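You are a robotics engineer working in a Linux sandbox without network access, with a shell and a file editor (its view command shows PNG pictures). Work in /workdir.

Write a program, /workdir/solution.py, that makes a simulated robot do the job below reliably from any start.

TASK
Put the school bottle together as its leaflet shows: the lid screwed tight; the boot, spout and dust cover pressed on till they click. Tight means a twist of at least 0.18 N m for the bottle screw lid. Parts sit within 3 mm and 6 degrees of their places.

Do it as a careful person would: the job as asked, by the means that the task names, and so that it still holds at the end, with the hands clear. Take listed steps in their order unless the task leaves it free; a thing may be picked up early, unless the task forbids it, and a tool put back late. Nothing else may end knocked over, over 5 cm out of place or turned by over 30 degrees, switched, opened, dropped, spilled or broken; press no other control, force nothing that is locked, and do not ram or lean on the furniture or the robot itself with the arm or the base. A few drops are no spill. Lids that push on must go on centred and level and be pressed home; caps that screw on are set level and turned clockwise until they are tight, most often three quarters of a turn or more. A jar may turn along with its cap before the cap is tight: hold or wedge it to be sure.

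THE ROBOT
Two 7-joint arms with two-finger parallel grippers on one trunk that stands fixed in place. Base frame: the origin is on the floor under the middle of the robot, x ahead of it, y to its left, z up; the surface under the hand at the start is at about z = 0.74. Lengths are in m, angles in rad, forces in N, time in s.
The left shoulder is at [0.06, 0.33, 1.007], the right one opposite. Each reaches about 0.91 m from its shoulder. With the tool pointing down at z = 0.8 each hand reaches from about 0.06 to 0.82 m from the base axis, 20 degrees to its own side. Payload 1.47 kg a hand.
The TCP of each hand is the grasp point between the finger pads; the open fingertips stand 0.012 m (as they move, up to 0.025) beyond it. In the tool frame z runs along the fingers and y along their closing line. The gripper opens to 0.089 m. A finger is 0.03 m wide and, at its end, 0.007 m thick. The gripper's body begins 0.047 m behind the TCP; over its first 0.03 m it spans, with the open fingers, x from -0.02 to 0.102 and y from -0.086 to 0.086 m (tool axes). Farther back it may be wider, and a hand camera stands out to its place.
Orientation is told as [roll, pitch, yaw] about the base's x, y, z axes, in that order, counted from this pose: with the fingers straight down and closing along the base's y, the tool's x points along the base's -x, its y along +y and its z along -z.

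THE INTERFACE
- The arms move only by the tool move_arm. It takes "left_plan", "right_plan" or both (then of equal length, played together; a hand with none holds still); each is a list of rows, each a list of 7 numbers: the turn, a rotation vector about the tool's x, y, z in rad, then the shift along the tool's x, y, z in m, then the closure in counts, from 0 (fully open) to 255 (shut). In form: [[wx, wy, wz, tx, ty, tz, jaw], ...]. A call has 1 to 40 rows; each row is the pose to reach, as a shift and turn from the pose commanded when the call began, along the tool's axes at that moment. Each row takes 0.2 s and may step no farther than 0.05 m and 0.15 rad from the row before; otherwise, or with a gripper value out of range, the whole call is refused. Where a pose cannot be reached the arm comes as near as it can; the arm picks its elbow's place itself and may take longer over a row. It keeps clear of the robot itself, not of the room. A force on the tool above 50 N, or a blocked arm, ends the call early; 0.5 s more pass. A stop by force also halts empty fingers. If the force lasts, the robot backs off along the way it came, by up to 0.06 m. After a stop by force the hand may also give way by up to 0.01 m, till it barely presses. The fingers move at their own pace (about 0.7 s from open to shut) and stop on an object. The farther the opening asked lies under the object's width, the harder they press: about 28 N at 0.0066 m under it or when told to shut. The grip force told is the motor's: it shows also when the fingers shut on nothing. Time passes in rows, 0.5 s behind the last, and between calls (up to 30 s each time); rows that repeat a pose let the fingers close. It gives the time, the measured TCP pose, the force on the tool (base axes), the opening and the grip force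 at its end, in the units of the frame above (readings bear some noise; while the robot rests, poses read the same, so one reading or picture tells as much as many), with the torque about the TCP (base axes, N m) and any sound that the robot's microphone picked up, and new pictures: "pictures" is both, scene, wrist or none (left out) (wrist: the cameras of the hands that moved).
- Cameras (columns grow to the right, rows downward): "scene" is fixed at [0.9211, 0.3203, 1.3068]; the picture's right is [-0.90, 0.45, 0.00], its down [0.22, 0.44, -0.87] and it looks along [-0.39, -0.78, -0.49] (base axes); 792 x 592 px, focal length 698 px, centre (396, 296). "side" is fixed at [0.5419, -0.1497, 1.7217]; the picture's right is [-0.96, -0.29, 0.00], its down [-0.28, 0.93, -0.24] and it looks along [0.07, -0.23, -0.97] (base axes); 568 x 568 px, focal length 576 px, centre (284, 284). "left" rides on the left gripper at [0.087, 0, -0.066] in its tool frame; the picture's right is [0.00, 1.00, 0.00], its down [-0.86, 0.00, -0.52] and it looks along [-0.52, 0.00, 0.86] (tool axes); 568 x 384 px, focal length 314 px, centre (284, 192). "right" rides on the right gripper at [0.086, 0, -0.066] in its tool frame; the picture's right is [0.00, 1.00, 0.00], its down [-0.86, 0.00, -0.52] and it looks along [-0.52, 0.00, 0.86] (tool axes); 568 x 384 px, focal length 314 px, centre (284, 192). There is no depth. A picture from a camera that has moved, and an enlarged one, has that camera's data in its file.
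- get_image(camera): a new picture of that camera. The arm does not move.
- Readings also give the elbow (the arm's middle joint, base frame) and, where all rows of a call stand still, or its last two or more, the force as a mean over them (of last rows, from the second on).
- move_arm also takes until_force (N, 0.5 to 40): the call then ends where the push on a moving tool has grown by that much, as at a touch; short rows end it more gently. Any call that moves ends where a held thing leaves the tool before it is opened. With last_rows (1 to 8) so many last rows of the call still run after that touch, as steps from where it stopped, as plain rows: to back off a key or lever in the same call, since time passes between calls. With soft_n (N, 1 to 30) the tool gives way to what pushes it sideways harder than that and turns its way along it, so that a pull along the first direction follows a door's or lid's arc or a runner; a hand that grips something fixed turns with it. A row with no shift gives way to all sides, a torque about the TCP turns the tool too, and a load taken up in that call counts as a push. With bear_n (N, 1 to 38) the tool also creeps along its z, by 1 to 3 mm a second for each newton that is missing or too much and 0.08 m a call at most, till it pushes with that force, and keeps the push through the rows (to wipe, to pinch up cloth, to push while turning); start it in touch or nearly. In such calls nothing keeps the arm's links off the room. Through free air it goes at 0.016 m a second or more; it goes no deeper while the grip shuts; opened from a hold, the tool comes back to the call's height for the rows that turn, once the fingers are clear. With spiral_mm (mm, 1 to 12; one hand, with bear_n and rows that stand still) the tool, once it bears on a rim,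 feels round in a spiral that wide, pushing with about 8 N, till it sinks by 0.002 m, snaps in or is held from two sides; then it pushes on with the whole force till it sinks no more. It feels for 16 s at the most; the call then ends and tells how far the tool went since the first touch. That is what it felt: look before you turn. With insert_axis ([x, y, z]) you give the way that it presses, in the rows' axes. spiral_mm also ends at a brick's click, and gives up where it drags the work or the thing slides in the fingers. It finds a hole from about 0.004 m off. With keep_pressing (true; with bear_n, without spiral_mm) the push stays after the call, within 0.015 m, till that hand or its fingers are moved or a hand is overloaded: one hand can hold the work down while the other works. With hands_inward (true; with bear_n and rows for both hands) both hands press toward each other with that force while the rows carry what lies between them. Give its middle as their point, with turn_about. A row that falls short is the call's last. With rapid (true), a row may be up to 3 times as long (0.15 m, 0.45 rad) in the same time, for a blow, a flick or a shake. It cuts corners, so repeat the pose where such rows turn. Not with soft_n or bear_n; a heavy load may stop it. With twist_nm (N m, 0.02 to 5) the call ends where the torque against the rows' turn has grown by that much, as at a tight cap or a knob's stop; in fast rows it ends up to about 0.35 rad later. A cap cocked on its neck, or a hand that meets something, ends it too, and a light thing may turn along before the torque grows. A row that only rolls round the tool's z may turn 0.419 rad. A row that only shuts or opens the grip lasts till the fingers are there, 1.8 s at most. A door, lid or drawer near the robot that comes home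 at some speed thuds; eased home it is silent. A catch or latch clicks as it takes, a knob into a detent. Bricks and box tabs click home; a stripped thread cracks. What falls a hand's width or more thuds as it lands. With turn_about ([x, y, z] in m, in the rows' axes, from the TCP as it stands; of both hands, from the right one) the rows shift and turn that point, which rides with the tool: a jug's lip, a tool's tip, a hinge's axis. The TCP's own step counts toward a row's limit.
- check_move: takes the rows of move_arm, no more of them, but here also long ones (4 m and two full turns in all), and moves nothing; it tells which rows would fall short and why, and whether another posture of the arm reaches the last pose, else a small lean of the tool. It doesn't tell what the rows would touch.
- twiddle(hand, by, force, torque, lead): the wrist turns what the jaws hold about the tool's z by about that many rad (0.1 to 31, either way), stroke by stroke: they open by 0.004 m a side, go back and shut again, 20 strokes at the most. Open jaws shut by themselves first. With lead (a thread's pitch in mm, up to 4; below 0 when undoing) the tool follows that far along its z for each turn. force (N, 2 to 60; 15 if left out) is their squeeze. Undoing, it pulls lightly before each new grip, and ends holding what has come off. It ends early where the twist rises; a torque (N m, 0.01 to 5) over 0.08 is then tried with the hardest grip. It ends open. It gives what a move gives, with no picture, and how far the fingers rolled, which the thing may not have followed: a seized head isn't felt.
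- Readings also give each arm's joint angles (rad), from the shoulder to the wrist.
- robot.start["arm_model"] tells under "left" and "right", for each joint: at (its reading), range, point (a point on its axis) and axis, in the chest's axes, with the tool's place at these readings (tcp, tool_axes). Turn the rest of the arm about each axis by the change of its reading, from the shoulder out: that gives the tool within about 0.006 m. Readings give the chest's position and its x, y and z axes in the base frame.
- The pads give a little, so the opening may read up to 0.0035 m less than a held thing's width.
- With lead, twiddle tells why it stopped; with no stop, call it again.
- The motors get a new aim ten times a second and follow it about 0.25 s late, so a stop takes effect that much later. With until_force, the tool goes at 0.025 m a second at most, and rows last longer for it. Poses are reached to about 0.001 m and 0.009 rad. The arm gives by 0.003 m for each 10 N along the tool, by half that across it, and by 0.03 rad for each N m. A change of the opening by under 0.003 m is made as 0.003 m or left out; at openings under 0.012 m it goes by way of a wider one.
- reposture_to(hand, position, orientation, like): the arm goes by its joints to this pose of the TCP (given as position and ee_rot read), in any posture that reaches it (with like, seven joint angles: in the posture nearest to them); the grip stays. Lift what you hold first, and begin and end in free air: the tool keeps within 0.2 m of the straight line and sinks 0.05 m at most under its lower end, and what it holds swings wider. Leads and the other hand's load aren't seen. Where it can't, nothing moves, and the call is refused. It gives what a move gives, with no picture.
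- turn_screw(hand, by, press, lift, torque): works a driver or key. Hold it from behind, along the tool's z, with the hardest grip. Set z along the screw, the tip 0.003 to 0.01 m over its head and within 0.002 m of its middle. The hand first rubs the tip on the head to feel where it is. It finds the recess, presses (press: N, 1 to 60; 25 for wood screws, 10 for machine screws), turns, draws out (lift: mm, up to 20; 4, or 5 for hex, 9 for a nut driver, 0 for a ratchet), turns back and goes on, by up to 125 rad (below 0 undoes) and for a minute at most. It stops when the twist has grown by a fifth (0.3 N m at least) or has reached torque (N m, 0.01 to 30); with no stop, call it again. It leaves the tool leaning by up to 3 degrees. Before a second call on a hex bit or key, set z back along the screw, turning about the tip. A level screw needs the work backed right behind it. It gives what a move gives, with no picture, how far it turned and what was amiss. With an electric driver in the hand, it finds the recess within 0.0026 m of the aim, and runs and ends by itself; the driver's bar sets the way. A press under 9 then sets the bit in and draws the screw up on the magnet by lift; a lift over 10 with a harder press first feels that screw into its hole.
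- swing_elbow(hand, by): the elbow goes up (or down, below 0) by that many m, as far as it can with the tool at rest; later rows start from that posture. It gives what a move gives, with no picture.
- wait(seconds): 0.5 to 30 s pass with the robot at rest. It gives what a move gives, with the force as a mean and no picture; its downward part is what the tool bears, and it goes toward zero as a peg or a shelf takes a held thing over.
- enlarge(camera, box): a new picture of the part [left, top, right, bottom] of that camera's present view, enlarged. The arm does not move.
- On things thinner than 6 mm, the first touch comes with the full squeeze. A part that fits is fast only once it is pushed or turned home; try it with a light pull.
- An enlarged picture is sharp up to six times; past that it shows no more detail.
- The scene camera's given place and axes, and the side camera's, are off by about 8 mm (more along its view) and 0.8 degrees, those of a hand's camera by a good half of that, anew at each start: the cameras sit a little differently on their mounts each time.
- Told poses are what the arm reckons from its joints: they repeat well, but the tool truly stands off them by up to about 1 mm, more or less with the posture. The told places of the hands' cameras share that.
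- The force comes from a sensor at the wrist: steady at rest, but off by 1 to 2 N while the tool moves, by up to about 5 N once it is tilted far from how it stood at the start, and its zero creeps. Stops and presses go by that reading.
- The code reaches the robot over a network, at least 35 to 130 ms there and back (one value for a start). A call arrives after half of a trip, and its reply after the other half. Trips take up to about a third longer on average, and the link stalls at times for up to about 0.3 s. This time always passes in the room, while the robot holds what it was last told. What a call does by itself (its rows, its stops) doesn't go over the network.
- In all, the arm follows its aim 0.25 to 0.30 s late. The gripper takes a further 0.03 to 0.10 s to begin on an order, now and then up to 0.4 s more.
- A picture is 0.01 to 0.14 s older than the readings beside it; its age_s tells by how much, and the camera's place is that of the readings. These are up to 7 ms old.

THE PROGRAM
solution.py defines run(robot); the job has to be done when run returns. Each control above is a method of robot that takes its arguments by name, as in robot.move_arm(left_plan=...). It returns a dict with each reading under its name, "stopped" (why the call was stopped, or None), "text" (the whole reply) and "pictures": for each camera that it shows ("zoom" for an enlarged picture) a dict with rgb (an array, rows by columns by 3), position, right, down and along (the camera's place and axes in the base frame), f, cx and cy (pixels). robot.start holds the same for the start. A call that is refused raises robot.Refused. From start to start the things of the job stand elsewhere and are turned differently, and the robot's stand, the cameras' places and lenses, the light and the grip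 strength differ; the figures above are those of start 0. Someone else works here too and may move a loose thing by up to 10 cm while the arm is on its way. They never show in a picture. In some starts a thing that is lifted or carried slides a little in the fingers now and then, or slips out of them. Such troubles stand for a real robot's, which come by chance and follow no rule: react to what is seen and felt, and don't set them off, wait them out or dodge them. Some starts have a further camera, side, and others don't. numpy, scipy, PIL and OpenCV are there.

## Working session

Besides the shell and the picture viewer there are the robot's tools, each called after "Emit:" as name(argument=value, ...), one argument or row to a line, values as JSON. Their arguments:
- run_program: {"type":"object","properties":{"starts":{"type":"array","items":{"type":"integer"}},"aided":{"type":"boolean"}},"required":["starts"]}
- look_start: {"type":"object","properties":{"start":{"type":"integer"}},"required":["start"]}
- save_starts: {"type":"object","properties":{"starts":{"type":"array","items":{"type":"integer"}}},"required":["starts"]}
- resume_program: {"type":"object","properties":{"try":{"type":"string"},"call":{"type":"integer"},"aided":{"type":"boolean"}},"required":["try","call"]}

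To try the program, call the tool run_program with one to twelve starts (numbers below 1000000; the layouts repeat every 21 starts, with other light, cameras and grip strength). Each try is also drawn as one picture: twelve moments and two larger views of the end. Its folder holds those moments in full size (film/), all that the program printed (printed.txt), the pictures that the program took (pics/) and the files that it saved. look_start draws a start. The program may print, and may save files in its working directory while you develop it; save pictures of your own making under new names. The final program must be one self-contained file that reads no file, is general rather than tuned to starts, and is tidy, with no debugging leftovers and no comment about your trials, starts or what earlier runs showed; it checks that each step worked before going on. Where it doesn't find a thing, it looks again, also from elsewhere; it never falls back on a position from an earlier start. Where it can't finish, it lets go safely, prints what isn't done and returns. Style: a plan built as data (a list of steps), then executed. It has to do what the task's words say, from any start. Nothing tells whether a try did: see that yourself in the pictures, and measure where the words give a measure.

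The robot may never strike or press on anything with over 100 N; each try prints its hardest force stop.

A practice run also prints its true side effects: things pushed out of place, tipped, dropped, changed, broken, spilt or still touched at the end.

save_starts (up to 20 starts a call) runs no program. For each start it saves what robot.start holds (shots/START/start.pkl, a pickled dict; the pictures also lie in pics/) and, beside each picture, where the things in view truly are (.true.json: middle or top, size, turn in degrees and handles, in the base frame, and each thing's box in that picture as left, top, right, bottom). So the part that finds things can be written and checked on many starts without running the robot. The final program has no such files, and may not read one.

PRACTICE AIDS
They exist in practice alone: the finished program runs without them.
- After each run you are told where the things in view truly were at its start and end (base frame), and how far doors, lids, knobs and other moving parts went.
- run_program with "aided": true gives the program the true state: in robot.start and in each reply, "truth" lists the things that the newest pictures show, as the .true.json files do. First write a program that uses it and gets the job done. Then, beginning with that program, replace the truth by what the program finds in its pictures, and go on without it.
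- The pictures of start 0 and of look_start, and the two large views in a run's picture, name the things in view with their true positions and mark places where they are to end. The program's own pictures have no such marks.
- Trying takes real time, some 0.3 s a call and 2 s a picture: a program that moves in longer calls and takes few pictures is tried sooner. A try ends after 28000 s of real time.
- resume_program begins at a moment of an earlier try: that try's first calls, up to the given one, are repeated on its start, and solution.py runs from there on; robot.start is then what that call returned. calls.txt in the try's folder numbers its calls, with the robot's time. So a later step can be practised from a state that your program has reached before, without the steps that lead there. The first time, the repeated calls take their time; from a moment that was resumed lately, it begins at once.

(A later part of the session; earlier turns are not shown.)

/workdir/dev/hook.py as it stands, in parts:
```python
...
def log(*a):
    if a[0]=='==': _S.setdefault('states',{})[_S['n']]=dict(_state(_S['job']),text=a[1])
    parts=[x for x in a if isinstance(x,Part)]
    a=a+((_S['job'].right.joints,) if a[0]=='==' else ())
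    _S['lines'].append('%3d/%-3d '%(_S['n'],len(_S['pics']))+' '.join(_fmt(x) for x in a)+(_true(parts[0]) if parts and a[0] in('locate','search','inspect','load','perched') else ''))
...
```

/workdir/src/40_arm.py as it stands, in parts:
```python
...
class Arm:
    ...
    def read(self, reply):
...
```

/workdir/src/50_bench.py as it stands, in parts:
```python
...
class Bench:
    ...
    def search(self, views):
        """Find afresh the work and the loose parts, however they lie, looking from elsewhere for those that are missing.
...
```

```bash
cd /workdir; cat > dev/t6.py <<'F'
import glob,re,sys,numpy as np,collections
S=collections.defaultdict(list)
for f in sorted(sum((glob.glob('runs/%s*/log.txt'%r) for r in sys.argv[1:]),[])):
    L=open(f).read().split('\n'); n=f[5:-8].replace('start','')
    for a,l in zip(['']+L,L):
        m=re.search(r' (load|locate|there|inspect) ([a-z ]+?) [\[\d]',l)
        if not m: continue
        x=re.findall(r'-?\d+\.?\d*',re.sub(r'T\[.*','',l[m.end()-1:])); x=[float(v) for v in x]
        if m[1]=='load':
            e=[float(v) for v in re.findall(r'-?\d+\.?\d*',a.split('either')[1])]
            if e[13]>e[6]+.1 or abs(e[0])>1.3 or e[6]<.45: print(n,m[2],a[10:])
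            S['load sup',m[2]].append(x[0]); S['load share',m[2]].append(x[1])
        if m[1]=='locate' and len(x)>=5 and x[-1]>.1: S['loc sup',m[2]].append(x[-1]); S['loc share',m[2]].append(x[-2])
        if m[1]=='there': S['there',m[2]].append(x[0])
        if m[1]=='inspect': S['ins sup',m[2]].append(x[-2]); S['ins share',m[2]].append(x[-1])
last=None
for k in sorted(S):
    if k[0]!=last: print('\n'+k[0],end=': '); last=k[0]
    print(k[1],np.round(np.sort(S[k])[:3],2),end='; ')
F
python dev/t6.py 032 033 041; echo; grep -c "lowered" runs/041*/log.txt | tr '\n' ' '
```

```text
032_10 fruit basket either [-1.64 0.21 -0.00] [-0.30 0.00 -0.06] 0.99 [-1.36 0.22 -0.29] [-0.29 0.05 -0.06] 0.99
032_10 dust cover either [-0.98 1.46 -0.00] [-0.21 -0.00 -0.00] 0.55 [-3.2 -0.9 1.2] [4.2 -3.6 -0.0] 0.66
032_40 bottle either [-0.07 0.90 -0.00] [-0.19 0.00 -0.06] 0.82 [0.37 0.95 -0.91] [-0.29 -0.17 -0.09] 0.94
032_40 grip band either [0.32 0.65 -0.00] [0.41 0.01 -0.00] 0.57 [1.86 0.54 -1.22] [0.15 0.68 -0.00] 0.71
032_40 spout either [0.66 0.46 -0.00] [0.17 0.01 0.00] 0.79 [2.07 0.60 -1.00] [-0.16 0.40 -0.00] 0.97
032_5 grip band either [0.42 0.39 -0.00] [-0.26 0.02 0.00] 0.67 [1.61 0.35 -0.91] [-0.05 0.67 0.00] 0.80
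032_7 bottle either [-0.44 -1.47 0.00] [0.27 0.01 0.12] 0.75 [-0.19 -1.50 -0.31] [0.32 0.14 0.14] 0.90
032_8 spout either [1.65 -0.19 0.00] [-0.08 0.00 -0.01] 0.97 [1.57 -0.19 0.19] [-0.10 0.34 -0.01] 0.97
032_8 dust cover either [1.51 1.05 0.00] [-0.26 -0.07 -0.00] 0.62 [0.02 -1.05 1.00] [3.8 -2.8 -0.0] 0.66
032_9 bottle either [1.71 1.34 -0.00] [-0.18 -0.01 -0.06] 0.68 [1.30 1.37 1.29] [-0.23 -0.00 -0.07] 0.92
032_9 bottle either [-0.19 -2.94 -0.00] [1.23 0.03 0.39] 0.57 [-2.03 -1.79 -0.99] [0.71 -0.95 0.23] 0.93
032_9 dust cover either [1.83 2.16 0.00] [0.24 0.01 0.00] 0.59 [0.61 1.77 1.14] [0.42 -1.13 0.00] 0.66
033_11 grip band either [0.83 -0.68 -0.00] [-0.04 0.02 0.00] 0.62 [1.68 -0.66 -0.82] [0.09 0.91 -0.00] 0.77
033_11 dust cover either [-0.64 0.05 0.00] [-0.00 -0.00 0.00] 0.46 [-1.47 0.04 0.71] [-0.03 -0.18 0.00] 0.59
033_12 bottle either [-1.40 -0.32 -0.00] [0.17 -0.00 0.08] 0.83 [-1.58 -0.34 0.12] [0.20 -0.02 0.09] 0.82
033_12 grip band either [-1.65 -0.23 -0.01] [0.07 0.05 0.00] 0.72 [-0.94 -0.29 -0.72] [-0.06 0.54 0.00] 0.79
033_12 carry loop either [-1.47 -0.31 -0.00] [-0.06 -0.01 -0.00] 0.83 [-1.66 -0.30 0.19] [-0.05 -0.13 0.00] 0.84
033_12 fruit basket either [-1.54 -0.26 -0.00] [-0.16 -0.03 -0.02] 0.94 [-1.79 -0.25 0.20] [-0.16 -0.05 -0.02] 0.94
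033_12 lid either [-1.71 -0.31 -0.00] [-0.04 -0.01 0.00] 0.91 [-1.93 -0.30 0.16] [-0.04 -0.18 -0.00] 0.92
033_12 spout either [2.35 -0.33 0.00] [0.35 -0.47 0.00] 0.43 [0.2 -0.3 3.7] [0.09 0.65 -0.00] 0.94
033_13 carry loop either [-1.60 0.35 -0.00] [0.20 0.01 -0.00] 0.83 [-1.50 0.35 -0.13] [0.21 0.04 -0.00] 0.83
033_13 fruit basket either [-1.51 1.06 -0.00] [-0.43 0.02 0.00] 0.87 [-1.54 1.07 -0.00] [-0.45 0.06 0.00] 0.87
033_13 lid either [-1.41 0.39 -0.00] [-0.00 -0.00 -0.00] 0.93 [-1.13 0.37 -0.39] [0.01 -0.25 -0.00] 0.88
033_14 grip band either [0.65 -0.33 -0.00] [0.20 -0.01 -0.00] 0.66 [1.75 -0.35 -0.87] [0.21 0.69 0.00] 0.78
033_14 dust cover either [-0.76 0.01 -0.00] [-0.00 -0.00 0.00] 0.42 [-2.17 0.05 0.67] [-0.14 0.15 -0.00] 0.44
033_15 dust cover either [0.50 -0.03 0.00] [0.00 0.00 0.00] 0.32 [-2.30 -0.04 2.42] [0.12 -0.02 0.00] 0.48
033_16 bottle either [0.39 -0.42 -0.00] [0.13 -0.00 0.08] 0.70 [-0.10 -0.36 0.42] [0.06 -0.21 0.03] 0.84
033_16 grip band either [1.06 0.05 -0.00] [0.24 -0.00 0.00] 0.70 [2.16 -0.11 -0.97] [0.04 0.47 -0.00] 0.82
033_16 dust cover either [0.18 0.02 0.00] [0.00 0.00 0.00] 0.43 [-4.9 0.0 3.4] [-0.01 -2.29 -0.00] 0.57
033_17 bottle either [-0.10 -0.65 -0.00] [0.31 -0.00 -0.05] 0.66 [0.58 -0.64 1.02] [0.29 0.31 -0.04] 0.95
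033_17 carry loop either [0.15 1.71 -0.00] [-2.25 0.46 -0.00] 0.34 [0.1 0.5 3.3] [-1.1 6.5 -0.0] 0.85
033_17 lid either [-1.73 0.27 -0.00] [0.17 0.01 0.00] 0.38 [1.0 0.3 -4.4] [0.01 -0.24 -0.00] 0.84
033_17 dust cover either [0.47 -0.02 0.00] [0.00 0.00 -0.00] 0.30 [-2.8 0.0 3.1] [-0.01 -0.70 0.00] 0.46
033_18 bottle either [-1.45 0.96 -0.01] [0.11 -0.05 0.02] 0.70 [-2.64 1.03 1.94] [0.06 -0.49 0.02] 0.96
033_18 carry loop either [-1.89 1.41 -0.00] [-2.58 0.05 0.01] 0.38 [-1.32 0.85 1.09] [-1.1 4.3 0.0] 0.82
033_18 dust cover either [-0.17 -0.06 0.00] [0.00 0.01 0.00] 0.43 [-1.47 -0.03 1.10] [0.04 -0.18 -0.00] 0.55
041_108 lid either [-1.15 0.08 -0.00] [0.16 -0.00 0.00] 0.64 [-0.59 0.07 -0.84] [0.11 -0.17 0.00] 0.86
041_108 spout either [-0.30 0.06 -0.00] [0.03 0.01 0.00] 0.75 [1.32 0.12 -1.23] [-0.12 0.46 0.00] 0.96
041_108 dust cover either [-0.92 0.02 -0.00] [0.00 0.00 0.00] 0.45 [-6.7 0.0 3.7] [-0.12 -2.38 -0.00] 0.57
041_113 carry loop either [0.37 1.13 0.00] [-0.09 0.41 -0.00] 0.0942 [7.4 2.5 -8.3] [-1.7 -14.4 0.0] 0.19
041_113 carry loop either [-1.42 0.40 0.00] [-0.39 0.06 0.00] 0.55 [-2.3 -0.0 5.3] [1.4 -3.8 -0.0] 0.44
041_113 dust cover either [-0.85 -0.02 -0.00] [0.00 0.00 -0.00] 0.43 [-7.2 -0.0 4.4] [0.08 -2.40 0.00] 0.57
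041_120 grip band either [0.66 -0.83 -0.00] [-0.20 0.01 0.00] 0.66 [1.34 -0.84 -0.69] [-0.31 0.93 0.00] 0.79
041_134 bottle either [0.05 -0.05 0.00] [0.11 -0.00 -0.02] 0.70 [-0.32 -0.05 0.62] [0.11 0.13 -0.02] 0.90
041_134 dust cover either [-0.05 0.01 0.00] [0.00 0.00 0.00] 0.30 [-1.19 0.00 0.99] [0.01 0.06 0.00] 0.43
041_150 dust cover either [-0.81 -0.03 0.00] [0.00 0.00 0.00] 0.43 [-1.74 -0.11 1.00] [0.03 0.68 0.00] 0.53
041_161 spout either [-1.36 0.21 -0.00] [0.48 -0.06 -0.00] 0.52 [1.7 -0.2 -3.8] [0.40 0.20 0.00] 0.93
041_172 spout either [-1.82 0.59 -0.00] [-0.67 -0.00 -0.00] 0.50 [0.32 0.85 -2.82] [-0.35 0.18 -0.00] 0.93
041_172 spout either [-2.16 -0.23 -0.00] [-0.64 -0.01 0.00] 0.48 [0.3 0.0 -3.3] [-0.23 -0.84 0.01] 0.89
041_185 bottle either [-0.71 0.90 0.00] [-0.19 -0.00 0.03] 0.51 [-1.8 0.5 3.4] [0.01 -0.81 -0.00] 0.94
041_185 dust cover either [0.13 -0.03 0.00] [0.00 0.00 -0.00] 0.33 [-1.07 -0.02 1.13] [0.00 -0.19 0.00] 0.52
041_19 spout either [-0.91 -1.06 -0.00] [0.38 -0.00 -0.12] 0.68 [0.63 -0.86 -1.21] [0.33 -0.73 -0.10] 0.92
041_195 grip band either [0.36 0.44 -0.00] [0.24 -0.01 0.00] 0.60 [1.68 0.31 -1.06] [0.04 0.69 -0.00] 0.75
041_195 dust cover either [-0.18 0.00 -0.00] [0.00 -0.00 -0.00] 0.14 [-1.9 -0.3 -4.1] [1.1 -18.5 -0.1] 0.31
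041_195 dust cover either [1.79 1.48 0.00] [-4.9 0.4 -1.7] 0.23 [-6.0 0.2 12.4] [-0.27 -0.79 -0.11] 0.95

ins share: bottle [0.9  0.9  0.91]; carry loop [0.   0.3  0.34]; dust cover [0.62 0.7  0.7 ]; fruit basket [0.73 0.74 0.74]; grip band [0.76 0.76 0.76]; lid [0.57 0.64 0.68]; spout [0.33 0.37 0.62]; 
ins sup: bottle [0.79 0.87 0.87]; carry loop [0.48 0.53 0.54]; dust cover [0.67 0.68 0.7 ]; fruit basket [0.23 0.3  0.8 ]; grip band [0.75 0.77 0.78]; lid [0.8  0.81 0.83]; spout [0.91 0.96 0.97]; 
load share: bottle [0.86 0.88 0.9 ]; carry loop [0.   0.49 0.5 ]; dust cover [0.72 0.73 0.78]; fruit basket [0.53 0.59 0.61]; grip band [0.79 0.79 0.8 ]; lid [0.77 0.78 0.8 ]; spout [0.32 0.34 0.35]; 
load sup: bottle [0.57 0.83 0.83]; carry loop [0.09 0.55 0.75]; dust cover [0.31 0.42 0.43]; fruit basket [0.87 0.9  0.91]; grip band [0.61 0.64 0.65]; lid [0.83 0.84 0.84]; spout [0.82 0.84 0.85]; 
loc share: assembled bottle [0.48 0.49 0.49]; boot [0.87 0.89 0.9 ]; bottle [0.85 0.88 0.89]; carry loop [0.24 0.37 0.51]; dust cover [0.66 0.69 0.72]; fruit basket [0.45 0.46 0.47]; grip band [0.83 0.84 0.85]; lid [0.72 0.76 0.79]; spout [0.53 0.57 0.64]; 
loc sup: assembled bottle [0.53 0.53 0.55]; boot [0.3  0.35 0.36]; bottle [0.53 0.57 0.6 ]; carry loop [0.14 0.77 0.8 ]; dust cover [0.72 0.77 0.81]; fruit basket [0.51 0.77 0.78]; grip band [0.49 0.57 0.59]; lid [0.64 0.74 0.83]; spout [0.61 0.81 0.89]; 
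there: assembled bottle [0.42 0.57 0.59]; boot [0.62 0.64 0.69]; 
runs/041_start108/log.txt:7 runs/041_start113/log.txt:8 runs/041_start120/log.txt:7 runs/041_start134/log.txt:7 runs/041_start150/log.txt:7 runs/041_start161/log.txt:8 runs/041_start164/log.txt:1 runs/041_start170/log.txt:7 runs/041_start172/log.txt:10 runs/041_start185/log.txt:7 runs/041_start19/log.txt:7 runs/041_start195/log.txt:8 
```

```bash
cd /workdir; ls; cat dev/build.sh; wc -l src/*
```

```text
dev
pics
runs
shots
solution.py
src
start0
#!/bin/bash
# build.sh | build.sh final | build.sh RUN CALL [step text]
cd /workdir
if [ "$1" = final ]; then cat src/*.py | grep -vE '^\s*log\(' > solution.py; else cat src/*.py dev/hook.py > solution.py; fi
if [ -n "$2" ]; then python - "$@" >> solution.py <<'F'
import sys,glob,pickle,zlib,base64
s=pickle.load(open(glob.glob('runs/%s*/states.pkl'%sys.argv[1])[0],'rb'))[int(sys.argv[2])]
if len(sys.argv)>3: s['text']=sys.argv[3]
s['start']['pictures']['right']['rgb']=s['start']['pictures']['right']['rgb']*0
print('\nimport zlib,base64\n_RESUME=_pk.loads(zlib.decompress(base64.b64decode(%r)))'%base64.b64encode(zlib.compress(pickle.dumps(s))))
F
fi
python -c "import ast;ast.parse(open('solution.py').read())" && wc -lc solution.py
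  187 src/10_geo.py
   89 src/20_parts.py
  342 src/30_view.py
  162 src/40_arm.py
  207 src/50_bench.py
  631 src/60_job.py
 1618 total
```

```bash
cd /workdir; cat src/10_geo.py src/20_parts.py src/30_view.py
```

```text
import copy
import itertools
import re
from dataclasses import dataclass
from functools import cached_property, partial

import cv2
import numpy as np
from scipy.ndimage import map_coordinates
from scipy.spatial.transform import Rotation

MM = 0.001
UP = np.array([0.0, 0.0, 1.0])


# ---------------------------------------------------------------- geometry

def unit(v):
    return v / np.maximum(np.linalg.norm(v, axis=-1, keepdims=True), 1e-12)


def turn(vector):
    return Rotation.from_rotvec(vector).as_matrix()


def turn_vector(matrix):
    return Rotation.from_matrix(matrix).as_rotvec()


def turn_between(a, b):
    """The shortest rotation that takes direction a to direction b."""
    axis = np.cross(a, b)
    return turn(unit(axis) * np.arctan2(np.linalg.norm(axis), a @ b))


def heading(angle):
    return np.array([np.cos(angle), np.sin(angle), 0.0])


def bearing(v):
    return np.arctan2(v[1], v[0])


def flat(v):
    return v * np.array([1.0, 1.0, 0.0])


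def ramp(x, low, high):
    return np.clip((x - low) / (high - low), 0, 1)


def wrap(angle):
    return (angle + np.pi) % (2 * np.pi) - np.pi


class Pose:
    def __init__(self, p=(0, 0, 0), R=np.eye(3)):
        self.p, self.R = np.array(p, float), np.array(R, float)

    def __mul__(self, other):
        return Pose(self.p + self.R @ other.p, self.R @ other.R)

    def __add__(self, shift):
        return Pose(self.p + shift, self.R)

    def inverse(self):
        return Pose(-self.R.T @ self.p, self.R.T)

    def apply(self, points):
        return np.asarray(points) @ self.R.T + self.p

    def local(self, points):
        return (np.asarray(points) - self.p) @ self.R

    def turned(self, rotation, centre):
        return Pose(centre + rotation @ (self.p - centre), rotation @ self.R)

    @property
    def axis(self):
        return self.R[:, 2]

    @property
    def lean(self):
        return np.arccos(np.clip(self.R[2, 2], -1, 1))


class Lathe:
    """A solid of revolution, from its (radius, height) outline in mm."""

    def __init__(self, outline, creases=(), offset=0.0):
        self.outline = np.array(outline, float) * MM
        self.creases = creases
        self.centre = np.array([offset * MM, 0.0, 0.0])
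        radius, height = self.outline.max(0)
        self.bounds = Box((-radius - MM, radius + MM), (-radius - MM, radius + MM), (-MM, height + MM))

    def moved(self, pose):
        """The solid, carried along by an upright pose."""
        solid = copy.copy(self)
        solid.centre = pose.apply(self.centre)
        return solid

    def hit(self, eye, rays):
        """The multiple of each ray at which it first meets the solid."""
        o = eye - self.centre
        result = self.bounds.hit(o, rays)
        near = np.isfinite(result)
        if not near.any():
            return result
        rays = rays[near]
        a, step = self.outline[:-1], np.diff(self.outline, axis=0)
        nr, nz = step[:, 1], -step[:, 0]
        dx, dy, dz = rays[:, :1], rays[:, 1:2], rays[:, 2:]
        e = nr * a[:, 0] + nz * (a[:, 1] - o[2])
        qa = nr ** 2 * (dx ** 2 + dy ** 2) - (nz * dz) ** 2
        qb = nr ** 2 * (o[0] * dx + o[1] * dy) + e * nz * dz
        qc = nr ** 2 * (o[0] ** 2 + o[1] ** 2) - e ** 2
        level = np.abs(nr) < 1e-9
        first = np.full(len(rays), np.inf)
        with np.errstate(all="ignore"):
            root = np.sqrt(qb * qb - qa * qc)
            for sign in (-1, 1):
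                t = np.where(level, (a[:, 1] - o[2]) / dz, (-qb + sign * root) / qa)
                s = np.where(level, (a[:, 0] - np.hypot(o[0] + t * dx, o[1] + t * dy)) / nz,
                             (o[2] + t * dz - a[:, 1]) / nr)
                first = np.minimum(first, np.where((s >= 0) & (s <= 1) & (t > 0), t, np.inf).min(1))
        result[near] = first
        return result

    def lines(self, eye, spacing):
        """Points, tangents and crease flags of the lines that can show as edges."""
        o = eye - self.centre
        found = []
        for k, ((r, z), (dr, dz)) in enumerate(zip(self.outline, np.diff(self.outline, axis=0))):
            if r > 0:
                angles = np.linspace(0, 2 * np.pi, max(12, int(2 * np.pi * r / spacing)), endpoint=False)
                c, s, one = np.cos(angles), np.sin(angles), np.ones_like(angles)
                found.append(np.c_[r * c, r * s, z * one, -s, c, 0 * one, one * (k in self.creases)])
            if abs(dz) > 1e-9:
                graze = (dz * r - dr * (z - o[2])) / (dz * max(np.hypot(o[0], o[1]), 1e-9))
                count = int(np.hypot(dr, dz) / spacing)
                for sign in (-1, 1) if abs(graze) < 1 and count else ():
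                    out = heading(bearing(o) + sign * np.arccos(graze))
                    along = dr * out + dz * UP
                    points = r * out + z * UP + (np.arange(count)[:, None] + 0.5) / count * along
                    found.append(np.c_[points, np.tile(along, (count, 1)), np.zeros(count)])
        found = np.vstack(found)
        return found[:, :3] + self.centre, found[:, 3:6], found[:, 6] > 0

    def surface(self, spacing):
        points = []
        for a, b in zip(self.outline, self.outline[1:]):
            for r, z in np.linspace(a, b, 1 + int(np.linalg.norm(b - a) / spacing), endpoint=False):
                angles = np.linspace(0, 2 * np.pi, max(1, int(2 * np.pi * r / spacing)), endpoint=False)
                points.append(np.c_[r * np.cos(angles), r * np.sin(angles), np.full(len(angles), z)])
        return np.vstack(points) + self.centre


class Box:
    def __init__(self, x, y, z):
        self.low, self.high = np.sort(np.array([x, y, z], float), axis=1).T

    def hit(self, eye, rays):
        with np.errstate(all="ignore"):
            a, b = (self.low - eye) / rays, (self.high - eye) / rays
        enter, leave = np.minimum(a, b).max(1), np.maximum(a, b).min(1)
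        return np.where((enter < leave) & (enter > 0), enter, np.inf)

    def distance(self, points):
        gap = np.maximum(self.low - points, points - self.high)
        return np.linalg.norm(np.maximum(gap, 0), axis=-1) + np.minimum(gap.max(-1), 0)

    def surface(self, spacing):
        ticks = [np.linspace(a, b, 2 + int((b - a) / spacing)) for a, b in zip(self.low, self.high)]
        points = np.array(list(itertools.product(*ticks)))
        return points[self.distance(points) > -1e-9]


def first_hit(bodies, eye, rays):
    """The multiple of each ray at which it first meets one of the (solids, pose) bodies."""
    first = np.full(len(rays), np.inf)
    for solids, pose in bodies:
        for solid in solids:
            first = np.minimum(first, solid.hit(pose.local(eye), rays @ pose.R))
    return first


# ---------------------------------------------------------------- the parts

@dataclass(eq=False)
class Part:
    """A part of the bottle. Its frame has z along its axis and the origin in the middle of its foot."""
    name: str
    solids: list
    hue: float          # degrees; None for white
    width: float = 0.0  # where the fingers take it
    tip: float = 0.0    # height of the fingertips over its foot
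    leans: tuple = ()   # degrees at which it can rest when it has fallen over
    waist: float = 0.0  # the height at which the fingers take it when it has fallen over
    entry: float = 0.0  # height of its foot over the table where it could first touch the parts before it
    seat: float = 0.0   # the same once it is home
    play: float = 0.0   # how far it can shift sideways once it is home
    short: float = 0.0  # how far over its seat it rests till it is pressed or screwed
    rim: float = 0.0    # the opening at which the fingertips can push on its top
    give: float = 0.0   # how far it squashes in the grip

    def __post_init__(self):
        self.members, self.firm = {self: Pose()}, self.solids
        self.cloud = np.vstack([solid.surface(4 * MM) for solid in self.solids])
        self.height = self.cloud[:, 2].max()
        self.middle = self.height / 2 * UP
        self.size = np.linalg.norm(self.cloud - self.middle, axis=1).max()
        self.girth = 2 * self.cloud[np.abs(self.cloud[:, 2] - self.waist) < 3 * MM, 0].max()

    def spins(self, lean, count):
        """The turns about the upright at which the part looks different when it rests at a lean."""
        return np.arange(count) * 2 * np.pi / count if len(self.solids) > 1 or 0.1 < lean < 3 else [0.0]

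    def plus(self, part, pose):
        """This part with another one on it, as one body. Only its firm solids tell where it is."""
        added = [solid.moved(pose) for solid in part.solids]
        both = Part("assembled bottle", self.solids + added, BOTTLE.hue, width=0.0498, tip=0.112)
        both.members, both.under = {**self.members, part: pose}, self
        both.firm = self.firm + ([] if part.play > MM else added)
        return both

    def resting(self, lean, spin, place):
        """The pose that touches the level of `place` with its middle over it."""
        R = turn(spin * UP) @ turn([0, lean, 0])
        return Pose(place - flat(R @ self.middle) - (self.cloud @ R[2]).min() * UP, R)


def ring(inner, outer, height, bevel, offset=0.0):
    return Lathe([(inner + bevel, 0), (outer - bevel, 0), (outer, bevel), (outer, height - bevel),
                  (outer - bevel, height), (inner + bevel, height), (inner, height - bevel),
                  (inner, bevel), (inner + bevel, 0)], (3, 6), offset)


BOOT = Part("boot",
            [Lathe([(0, 0), (29.4, 0), (31, 1.9), (30.9, 29.5), (30.4, 29.9), (28.4, 29.9), (27.3, 29.3),
                    (27.3, 4), (0, 4)], creases=(5,))],
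            hue=272, width=0.062, tip=0.005, leans=(90, 180), waist=0.015, give=0.014)
BOTTLE = Part("bottle",
              [Lathe([(0, 0), (25, 0), (27, 3.2), (27, 70.3), (25, 70.3), (24.9, 120.5), (20.8, 125.9),
                      (16.6, 125.9), (16.6, 135.2), (18.7, 136), (18.7, 146), (18, 147), (16.1, 147),
                      (16.1, 120), (0, 120)], creases=(12,))],
              hue=184, width=0.0374, tip=0.128, leans=(90,), waist=0.095,
              entry=0.030, seat=0.004, short=0.0012)
BAND = Part("grip band", [ring(25.4, 29.3, 21.8, 0.8)],
            hue=56, width=0.0586, tip=0.012, leans=(90,), waist=0.011,
            entry=0.151, seat=0.0743, play=0.0005, rim=0.052)
LOOP = Part("carry loop", [ring(19.4, 24.5, 7.6, 0.6), ring(10, 14.5, 7.6, 0.6, offset=34)],
            hue=33, width=0.049, tip=0.002, entry=0.151, seat=0.1299, play=0.0028, rim=0.04)
BASKET = Part("fruit basket",
              [Lathe([(0, 0), (12.7, 0), (14.46, 2.1), (14.46, 59.4), (18.4, 59.4), (18.4, 62.5), (11.4, 62.5),
                      (11.4, 2), (0, 2)], creases=(6,))],
              hue=132, width=0.0368, tip=0.0555, leans=(86, 180), waist=0.03,
              entry=0.151, seat=0.0916, play=0.0016, rim=0.02)
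LID = Part("lid",
           [Lathe([(20, 0), (23.5, 0), (23.9, 0.5), (23.9, 15.8), (23, 16.6), (14.8, 16.6), (14.8, 21), (14, 21.9),
                   (7.9, 21.9), (7.9, 28.4), (7, 29.3), (4.9, 29.3), (4.9, 14), (20, 14), (20, 0)], creases=(0, 11))],
           hue=216, width=0.0478, tip=0.004, leans=(90, 142, 180), waist=0.01,
           entry=0.154, seat=0.140, short=0.006)
SPOUT = Part("spout",
             [Lathe([(8.9, 0), (12, 0), (12, 10.6), (7.5, 14.2), (7.5, 21.6), (6.6, 23), (2.9, 23), (2.9, 8.5),
                     (8.9, 8.5), (8.9, 0)], creases=(0, 6))],
             hue=None, width=0.024, tip=0.003, leans=(90, 109, 180), waist=0.007,
             entry=0.1693, seat=0.162, short=0.0016)
COVER = Part("dust cover",
             [Lathe([(0, 30), (16.1, 30), (16.1, 0), (18.7, 0), (18.7, 27), (17.2, 31.5), (10, 33.3), (0, 33.4)],
                    creases=(2, 3, 5))],
             hue=322, width=0.0374, tip=0.012, leans=(90, 180), waist=0.017,
             entry=0.185, seat=0.157, short=0.001, give=0.003)
PARTS = [BOOT, BOTTLE, BAND, LOOP, BASKET, LID, COVER, SPOUT]


# ---------------------------------------------------------------- pictures

# How far a fit may shift (m) and turn (rad) a part.
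ON_TABLE = (0.01, 0.01, 1e-5, 1e-4, 1e-4, 0.3)
ON_BOTTLE = (0.005, 0.005, 0.005, 0.1, 0.1, 0.3)
STILL_IN_HAND = (0.0003, 0.001, 1e-5, 0.01, 1e-4, 0.1)
SLID_IN_HAND = (0.005, 0.001, 0.005, 0.02, 0.2, 0.2)


def chroma(logs):
    r, g, b = np.moveaxis(logs, -1, 0)
    return r - (g + b) / 2 + 0.866j * (g - b)


class Camera:
    """What is learnt about a camera: how it sits on its mount, and its colour cast."""
    WOOD = 0.21 + 0.10j

    def __init__(self, name):
        self.name, self.mount, self.cast = name, np.zeros(6), 0j

    def balance(self, views):
        """Take the cast from the table, which fills most of the views."""
        colours = np.concatenate([chroma(np.log(view.smooth[::4, ::4] + 8)).ravel() for view in views])
        usual = self.WOOD
        for radius in (0.2, 0.15, 0.12):
            near = colours[np.abs(colours - usual) < radius]
            usual = near.mean() if len(near) else usual
        self.cast = usual - self.WOOD


class View:
    """A picture with its camera's place, and the bodies that ride in front of the camera."""

    def __init__(self, picture, camera, screens=()):
        self.rgb = np.asarray(picture["rgb"])
        self.smooth = cv2.GaussianBlur(self.rgb.astype(np.float32), (0, 0), 0.8)
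        self.told = Pose(picture["position"], np.array([picture[k] for k in ("right", "down", "along")]).T)
        self.f, self.centre = picture["f"], np.array([picture["cx"], picture["cy"]]) - 0.5
        self.size = np.array(self.rgb.shape[1::-1])
        self.camera, self.screens, self.colours = camera, list(screens), {}

    @property
    def pose(self):
        return self.told * Pose(self.camera.mount[:3], turn(self.camera.mount[3:]))

    def project(self, points):
        q = self.pose.local(points)
        return self.centre + self.f * q[..., :2] / np.maximum(q[..., 2:], 1e-4)

    def rays(self, pixels):
        xy = (np.atleast_2d(pixels) - self.centre) / self.f
        return np.c_[xy, np.ones(len(xy))] @ self.pose.R.T

    def on_level(self, pixels, z):
        eye, rays = self.pose.p, self.rays(pixels)
        return eye + rays * ((z - eye[2]) / np.minimum(rays[:, 2:], -1e-3))

    def scale(self, point):
        """Pixels per metre at a point."""
        return self.f / max(self.pose.local(point)[2], 0.01)

    def contains(self, pixels, margin=0):
        return np.all((pixels >= margin) & (pixels <= self.size - 1 - margin), axis=-1)

    def sees(self, points, screens=()):
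        eye = self.pose.p
        return self.contains(self.project(points), 2) & (first_hit([*self.screens, *screens], eye, points - eye) > 0.99)

    @cached_property
    def tones(self):
        """The hue (degrees) and saturation of each pixel."""
        colour = chroma(np.log(self.smooth + 8)) - self.camera.cast
        return np.angle(colour, deg=True), np.abs(colour)

    @cached_property
    def wood(self):
        hue, saturation = self.tones
< truncated lines 355-363 >
...ighter, warmer and yellower each pixel is than the table around it."""
        logs = np.log(self.smooth + 8)
        usual = np.median(logs[self.table] if self.table.any() else logs.reshape(-1, 3), axis=0)
        small = cv2.resize(np.where(self.table[..., None], logs, usual), None, fx=0.25, fy=0.25)
        ground = cv2.medianBlur((small * 45).astype(np.uint8), 21).astype(np.float32) / 45
        r, g, b = (logs - cv2.resize(ground, tuple(self.size))).transpose(2, 0, 1)
        return g, r - b, g - b

    @cached_property
    def glare(self):
        """How much each pixel looks like a face that the light has bleached."""
        return (ramp(self.against_table[0], 0.15, 0.3) * ramp(self.tones[1], 0.4, 0.25)).astype(np.float32)

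    def colour(self, part):
        """How much each pixel has the colour of the part, from 0 to 1."""
        if part not in self.colours:
            hue, saturation = self.tones
            bright, warm, yellow = self.against_table
            if part.hue is None:
                like = ramp(0.15 * bright - warm, 0.1, 0.2) * ramp(saturation, 0.22, 0.14) * ramp(bright, -0.9, -0.6)
            else:
                like = ramp(np.abs(np.degrees(wrap(np.radians(hue - part.hue)))), 26, 14) * ramp(saturation, 0.06, 0.16)
                if 0 < part.hue < 90:
                    clipped = ramp(self.smooth[..., 0], 240, 250) * ramp(np.abs(hue - 52), 22, 14)
                    like = np.maximum(like * ramp(bright + 1.1 * warm, 0.18, 0.36),
                                      clipped * ramp(yellow, 0.03, 0.07) * ramp(bright, 0.03, 0.1))
            self.colours[part] = like.astype(np.float32)
        return self.colours[part]


def match(view, part, pose, reach, screens=()):
    """Slide the part's silhouette over its colour: best shift in px, score and the share in sight."""
    eye, middle = view.pose.p, pose.apply(part.middle)
    corners = view.project(pose.apply(part.cloud))
    low, high = corners.min(0), corners.max(0)
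    if np.any(high < 0) or np.any(low > view.size) or np.any(high - low > 3 * view.size):
        return np.zeros(2), 0.0, 0.0
    cell = max(1.0, np.sqrt(np.prod(high - low)) / 36)
    slack = 1 + int(reach * view.scale(middle) / cell)
    grid = np.stack(np.meshgrid(*(np.arange(a - (slack + 4) * cell, b + (slack + 5) * cell, cell)
                                  for a, b in zip(low, high))), -1)
    core = grid[slack:-slack, slack:-slack]
    depths = np.array([first_hit([(member.solids, pose * place)], eye, view.rays(core.reshape(-1, 2)))
                       for member, place in part.members.items()]).reshape(-1, *core.shape[:2])
    inside = np.isfinite(depths.min(0)).astype(np.float32)
    around = cv2.dilate(inside, cv2.getStructuringElement(cv2.MORPH_ELLIPSE, (7, 7))) - inside
    depth = first_hit([*view.screens, *screens], eye, view.rays(grid.reshape(-1, 2))).reshape(grid.shape[:2])
    clear = (view.contains(grid) & (depth > view.pose.local(middle)[2])).astype(np.float32)

    def sampled(image):
        return clear * cv2.remap(image, grid.astype(np.float32), None, cv2.INTER_LINEAR)

    def mean(images, masks):
        total = sum(cv2.matchTemplate(image, mask, cv2.TM_CCORR) for image, mask in zip(images, masks))
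        return total / max(np.sum(masks), 1)

    masks = [inside * (depths.argmin(0) == k) for k in range(len(depths))]
    likes = [sampled(view.colour(member)) for member in part.members]
    glares = np.maximum(likes, 0.8 * sampled(view.glare))
    share = mean([clear], [inside])
    filled = np.minimum(mean(glares, masks), 5 * mean(likes, masks)) / np.maximum(share, 0.4)
    score = filled - mean([glares.max(0)], [around]) / np.maximum(mean([clear], [around]), 0.4)
    row, column = np.unravel_index(score.argmax(), score.shape)
    return (np.array([column, row]) - slack) * cell, score[row, column], share[row, column]


def slide_to_match(view, part, pose, reach, screens=()):
    """Shift a pose on the level until its silhouette covers the part's colour."""
    score = 0.0
    for span in (reach, reach / 3):
        middle = pose.apply(part.middle)
        shift, score, _ = match(view, part, pose, span, screens)
        pose = pose + (view.on_level(view.project(middle) + shift, middle[2])[0] - middle)
    return pose, score


def coverage(view, part, pose, screens=(), least=0.15):
    """The share of what should show of a part that has its colour; None if less than `least` of it is in sight."""
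    eye, facing, likes, glares = view.pose.p, 0, [], []
    for member, place in part.members.items():
        points = (pose * place).apply(member.cloud)
        points = points[first_hit([(part.solids, pose)], eye, points - eye) > 0.99]
        column, row = view.project(points[view.sees(points, screens)]).round().astype(int).T
        facing += len(points)
        likes.extend(view.colour(member)[row, column])
        glares.extend(view.glare[row, column])
    if len(likes) <= least * facing:
        return None
    return min(np.maximum(likes, glares).mean(), 5 * np.mean(likes))


def blobs(view, part, level):
    """The places on the table of patches that have the part's colour and about its size."""
    mask = cv2.morphologyEx((view.colour(part) > 0.5).astype(np.uint8), cv2.MORPH_CLOSE, np.ones((3, 3)))
    _, _, stats, centres = cv2.connectedComponentsWithStats(mask)
    found = []
    for (left, top, width, height, area), centre in zip(stats[1:], centres[1:]):
        if area >= 12:
            place = view.on_level(centre, level + part.middle[2])[0]
            size = part.size * view.scale(place)
            if area > 0.12 * size ** 2 and max(width, height) < 3.6 * size and np.linalg.norm(place[:2]) < 1.2:
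                around = view.table[max(0, top - 10):top + height + 10, max(0, left - 10):left + width + 10].mean()
                found.append((around * min(area / size ** 2, 0.5), flat(place) + level * UP))
    return [place for _, place in sorted(found, key=lambda item: -item[0])[:5]]


def candidates(views, part, level, leans, screens=()):
    """Resting poses of a part with how well the views bear out each one's colour, best first."""
    found, tried = [], []
    for view in views:
        for place in blobs(view, part, level):
            if any(np.linalg.norm(place - other) < 8 * MM for other in tried):
                continue
            tried.append(place)
            for lean in leans:
                slid = [slide_to_match(view, part, part.resting(lean, spin, place), part.size, screens)
                        for spin in part.spins(lean, 16)]
                least = max(0.3, max(score for _, score in slid) - 0.1)
                for pose in (pose for pose, score in slid if score > least):
                    scores, shares = np.array([match(other, part, pose, 8 * MM, screens)[1:] for other in views]).T
                    weights = ramp(shares, 0.3, 0.8)
                    found.append((pose, scores @ weights / (weights.sum() + 0.4)))
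    return sorted(found, key=lambda item: -item[1])


def find(views, part, level, leans, screens=()):
    """The resting pose that suits the part's colour and edges best, and a score from 0 to 1."""
    best = None, 0.0
    for pose, score in candidates(views, part, level, leans, screens)[:5]:
        pose, support = fit(views, part, pose, ON_TABLE, reach=4 * MM, screens=screens)
        best = max(best, (pose, np.sqrt(max(score, 0) * support)), key=lambda item: item[1])
    return best


def tell_lie(views, closes, part, place, screens):
    """Try every way that a part can rest near a place: the pose whose edges the close views support best."""
    fits = []
    for lean in np.radians([0, *part.leans]):
        for spin in part.spins(lean, 12):
            pose = part.resting(lean, spin, place)
            pose = Pose(np.median([slide_to_match(view, part, pose, 0.015, screens)[0].p for view in views], axis=0), pose.R)
            fits.append(fit(views, part, pose, ON_TABLE, reach=4 * MM, screens=screens))
    lies = []
    for pose, _ in sorted(fits, key=lambda item: -item[1])[:8]:
        supports = [fit([close], part, pose, ON_TABLE, reach=1.5 * MM, screens=screens)[1] for close in closes]
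        lies.append((pose, sum(supports) / max(len(closes), 2)))
    log("  lies", *["%d/%d:%.2f" % (np.degrees(q.lean), np.degrees(bearing(q.axis)), s) for q, s in lies])
    return max(lies, key=lambda item: item[1] + 0.05 * (item[0].lean < 0.2))


def contour(view, part, pose, screens):
    """The visible edge points of a part, and how a shift of each moves it across its edge (px per m)."""
    camera, body = view.pose, [(part.solids, pose)]
    lines = [solid.lines(pose.local(camera.p), max(0.7 * MM, 1.5 / view.scale(pose.p))) for solid in part.firm]
    points, tangents, creases = (np.concatenate(column) for column in zip(*lines))
    points = pose.apply(points)
    rays = points - camera.p
    across = unit(np.cross(rays, tangents @ pose.R.T))
    one, other = (first_hit(body, camera.p, rays + sign * 2e-5 * across) for sign in (1, -1))
    near, far = np.minimum(one, other), np.maximum(one, other)
    keep = (near < 1.03) & ((far > 1.03) | creases & (near > 0.995))
    points, rays, across = points[keep], rays[keep], (across * np.where(one > other, 1, -1)[:, None])[keep]
    backed = creases[keep] | (far[keep] >= first_hit(screens, camera.p, rays))
    in_picture = (across @ camera.R)[:, :2]
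    length = np.linalg.norm(in_picture, axis=1, keepdims=True)
    gradient = across / length * view.f / (rays @ camera.axis)[:, None]
    keep = backed & view.sees(points, screens) & view.sees(points + 0.5 * MM * across, screens)
    return points[keep], (in_picture / length)[keep], gradient[keep]


def measure_edges(view, part, pose, reach, screens=()):
    """For each contour point, the offset in px of the picture's edge, and a weight."""
    points, normals, gradient = contour(view, part, pose, screens)
    reach = max(1.5, reach * view.scale(pose.apply(part.middle)))
    ticks = np.arange(-np.ceil(reach) - 2, np.ceil(reach) + 2.1, 0.5)
    xy = view.project(points)[:, None] + normals[:, None] * ticks[:, None]
    values = np.stack([map_coordinates(view.smooth[..., c], [xy[..., 1], xy[..., 0]], order=1, mode="nearest")
                       for c in range(3)], -1)
    change, ticks = np.linalg.norm(values[:, 2:] - values[:, :-2], axis=2), ticks[1:-1]
    best = np.clip((change * np.exp(-0.5 * (ticks / reach) ** 2)).argmax(1), 2, len(ticks) - 3)
    near = np.take_along_axis(change, best[:, None] + np.arange(-2, 3), 1)
    peak = near - near.min(1, keepdims=True) + 1e-6
    offset = ticks[best] + 0.5 * (peak @ np.arange(-2, 3)) / peak.sum(1)
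    return points, gradient, offset, np.clip((near[:, 2] - 4) / 8, 0, 1)


def robust_solve(rows, values, weights, noise, prior, spread):
    """Least squares that discounts outliers, pulled toward `prior` with the given spreads."""
    x = np.zeros(len(prior))
    for _ in range(6):
        w = weights / (1 + ((values - rows @ x) / noise) ** 2) ** 2
        x = np.linalg.solve(rows.T @ (rows * w[:, None]) + np.diag(spread ** -2.0),
                            rows.T @ (w * values) + prior * spread ** -2.0)
    return x


def fit(views, part, pose, spread, axes=np.eye(3), reach=2 * MM, screens=()):
    """Fit a part's edges. `spread` bounds three shifts and three turns along `axes`.

    Returns the pose and the share of the visible contour that an edge supports.
    """
    total, spread, support = np.zeros(6), np.array(spread, float), 0.0
    if len(part.members) > 1:
        spread[5] = 1e-5    # the firm solids of an assembly are round, so they cannot tell its turn
    for span in np.geomspace(reach, 0.3 * MM, 6).repeat(2):
        centre, rows, values, weights, noise, close = pose.apply(part.middle), [], [], [], [], []
        for view in views:
            points, gradient, offset, weight = measure_edges(view, part, pose, span, screens)
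            rows.append(np.c_[gradient @ axes, np.cross(points - centre, gradient) @ axes])
            values.append(offset)
            weights.append(0.2 * weight)
            noise.append(np.full(len(offset), max(1.0, span * view.scale(centre))))
            close.append(weight * (np.abs(offset) < max(0.8, 0.3 * MM * view.scale(centre))))
        if sum(map(len, values)) < 12:
            return pose, 0.0
        step = robust_solve(*map(np.concatenate, (rows, values, weights, noise)), -total, spread)
        total += step
        pose = pose.turned(turn(axes @ step[3:]), centre) + axes @ step[:3]
        support = np.concatenate(close).mean()
    return pose, support


def fit_either(view, part, pose, narrow, wide, axes=np.eye(3), start=None, screens=()):
    """The narrow fit, unless the picture bears out the wide one clearly better."""
    first = fit([view], part, pose, narrow, axes, 1.5 * MM + part.play, screens)
    second = fit([view], part, start or pose, wide, axes, 1.5 * MM, screens)
    log("  either", *[x for q, s in (first, second) for x in ((q.p - pose.p) @ axes * 1e3, np.degrees(np.cross(pose.axis, q.axis)) @ axes, s)])
    return second if second[1] > first[1] + 0.1 else first


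def calibrate(views, poses, shift, twist):
    """Refine the mounts of the cameras together with the places of the parts that they all show."""
    cameras, parts = list(dict.fromkeys(view.camera for view in views)), list(poses)
    first, before = 6 * len(cameras), np.concatenate([camera.mount for camera in cameras])
    spread = np.array(([shift] * 3 + [twist] * 3) * len(cameras) + [0.01, 0.01, 0.3] * len(parts))
    for span in np.geomspace(shift, shift / 8, 6).repeat(2):
        rows, values, weights, noise = [], [], [], []
        for view, (k, part) in itertools.product(views, enumerate(parts)):
            pose, camera, c = poses[part], view.pose, 6 * cameras.index(view.camera)
            screens = [(other.solids, poses[other]) for other in parts if other is not part]
            points, gradient, offset, weight = measure_edges(view, part, pose, span, screens)
            block = np.zeros((len(points), len(spread)))
            block[:, c:c + 6] = -np.c_[gradient @ camera.R, np.cross(points - camera.p, gradient) @ camera.R]
            block[:, first + 3 * k:first + 3 * k + 3] = np.c_[gradient[:, :2], np.cross(points - pose.p, gradient)[:, 2]]
            rows.append(block)
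            values.append(offset)
            weights.append(0.2 * weight)
            noise.append(np.full(len(offset), max(1.0, span * view.scale(pose.p))))
        prior = np.r_[before - np.concatenate([camera.mount for camera in cameras]), np.zeros(3 * len(parts))]
        step = robust_solve(*map(np.concatenate, (rows, values, weights, noise)), prior, spread)
        for camera, change in zip(cameras, step[:first].reshape(-1, 6)):
            camera.mount = camera.mount + change
        for part, (dx, dy, spin) in zip(parts, step[first:].reshape(-1, 3)):
            poses[part] = poses[part].turned(turn(spin * UP), poses[part].p) + [dx, dy, 0]
```

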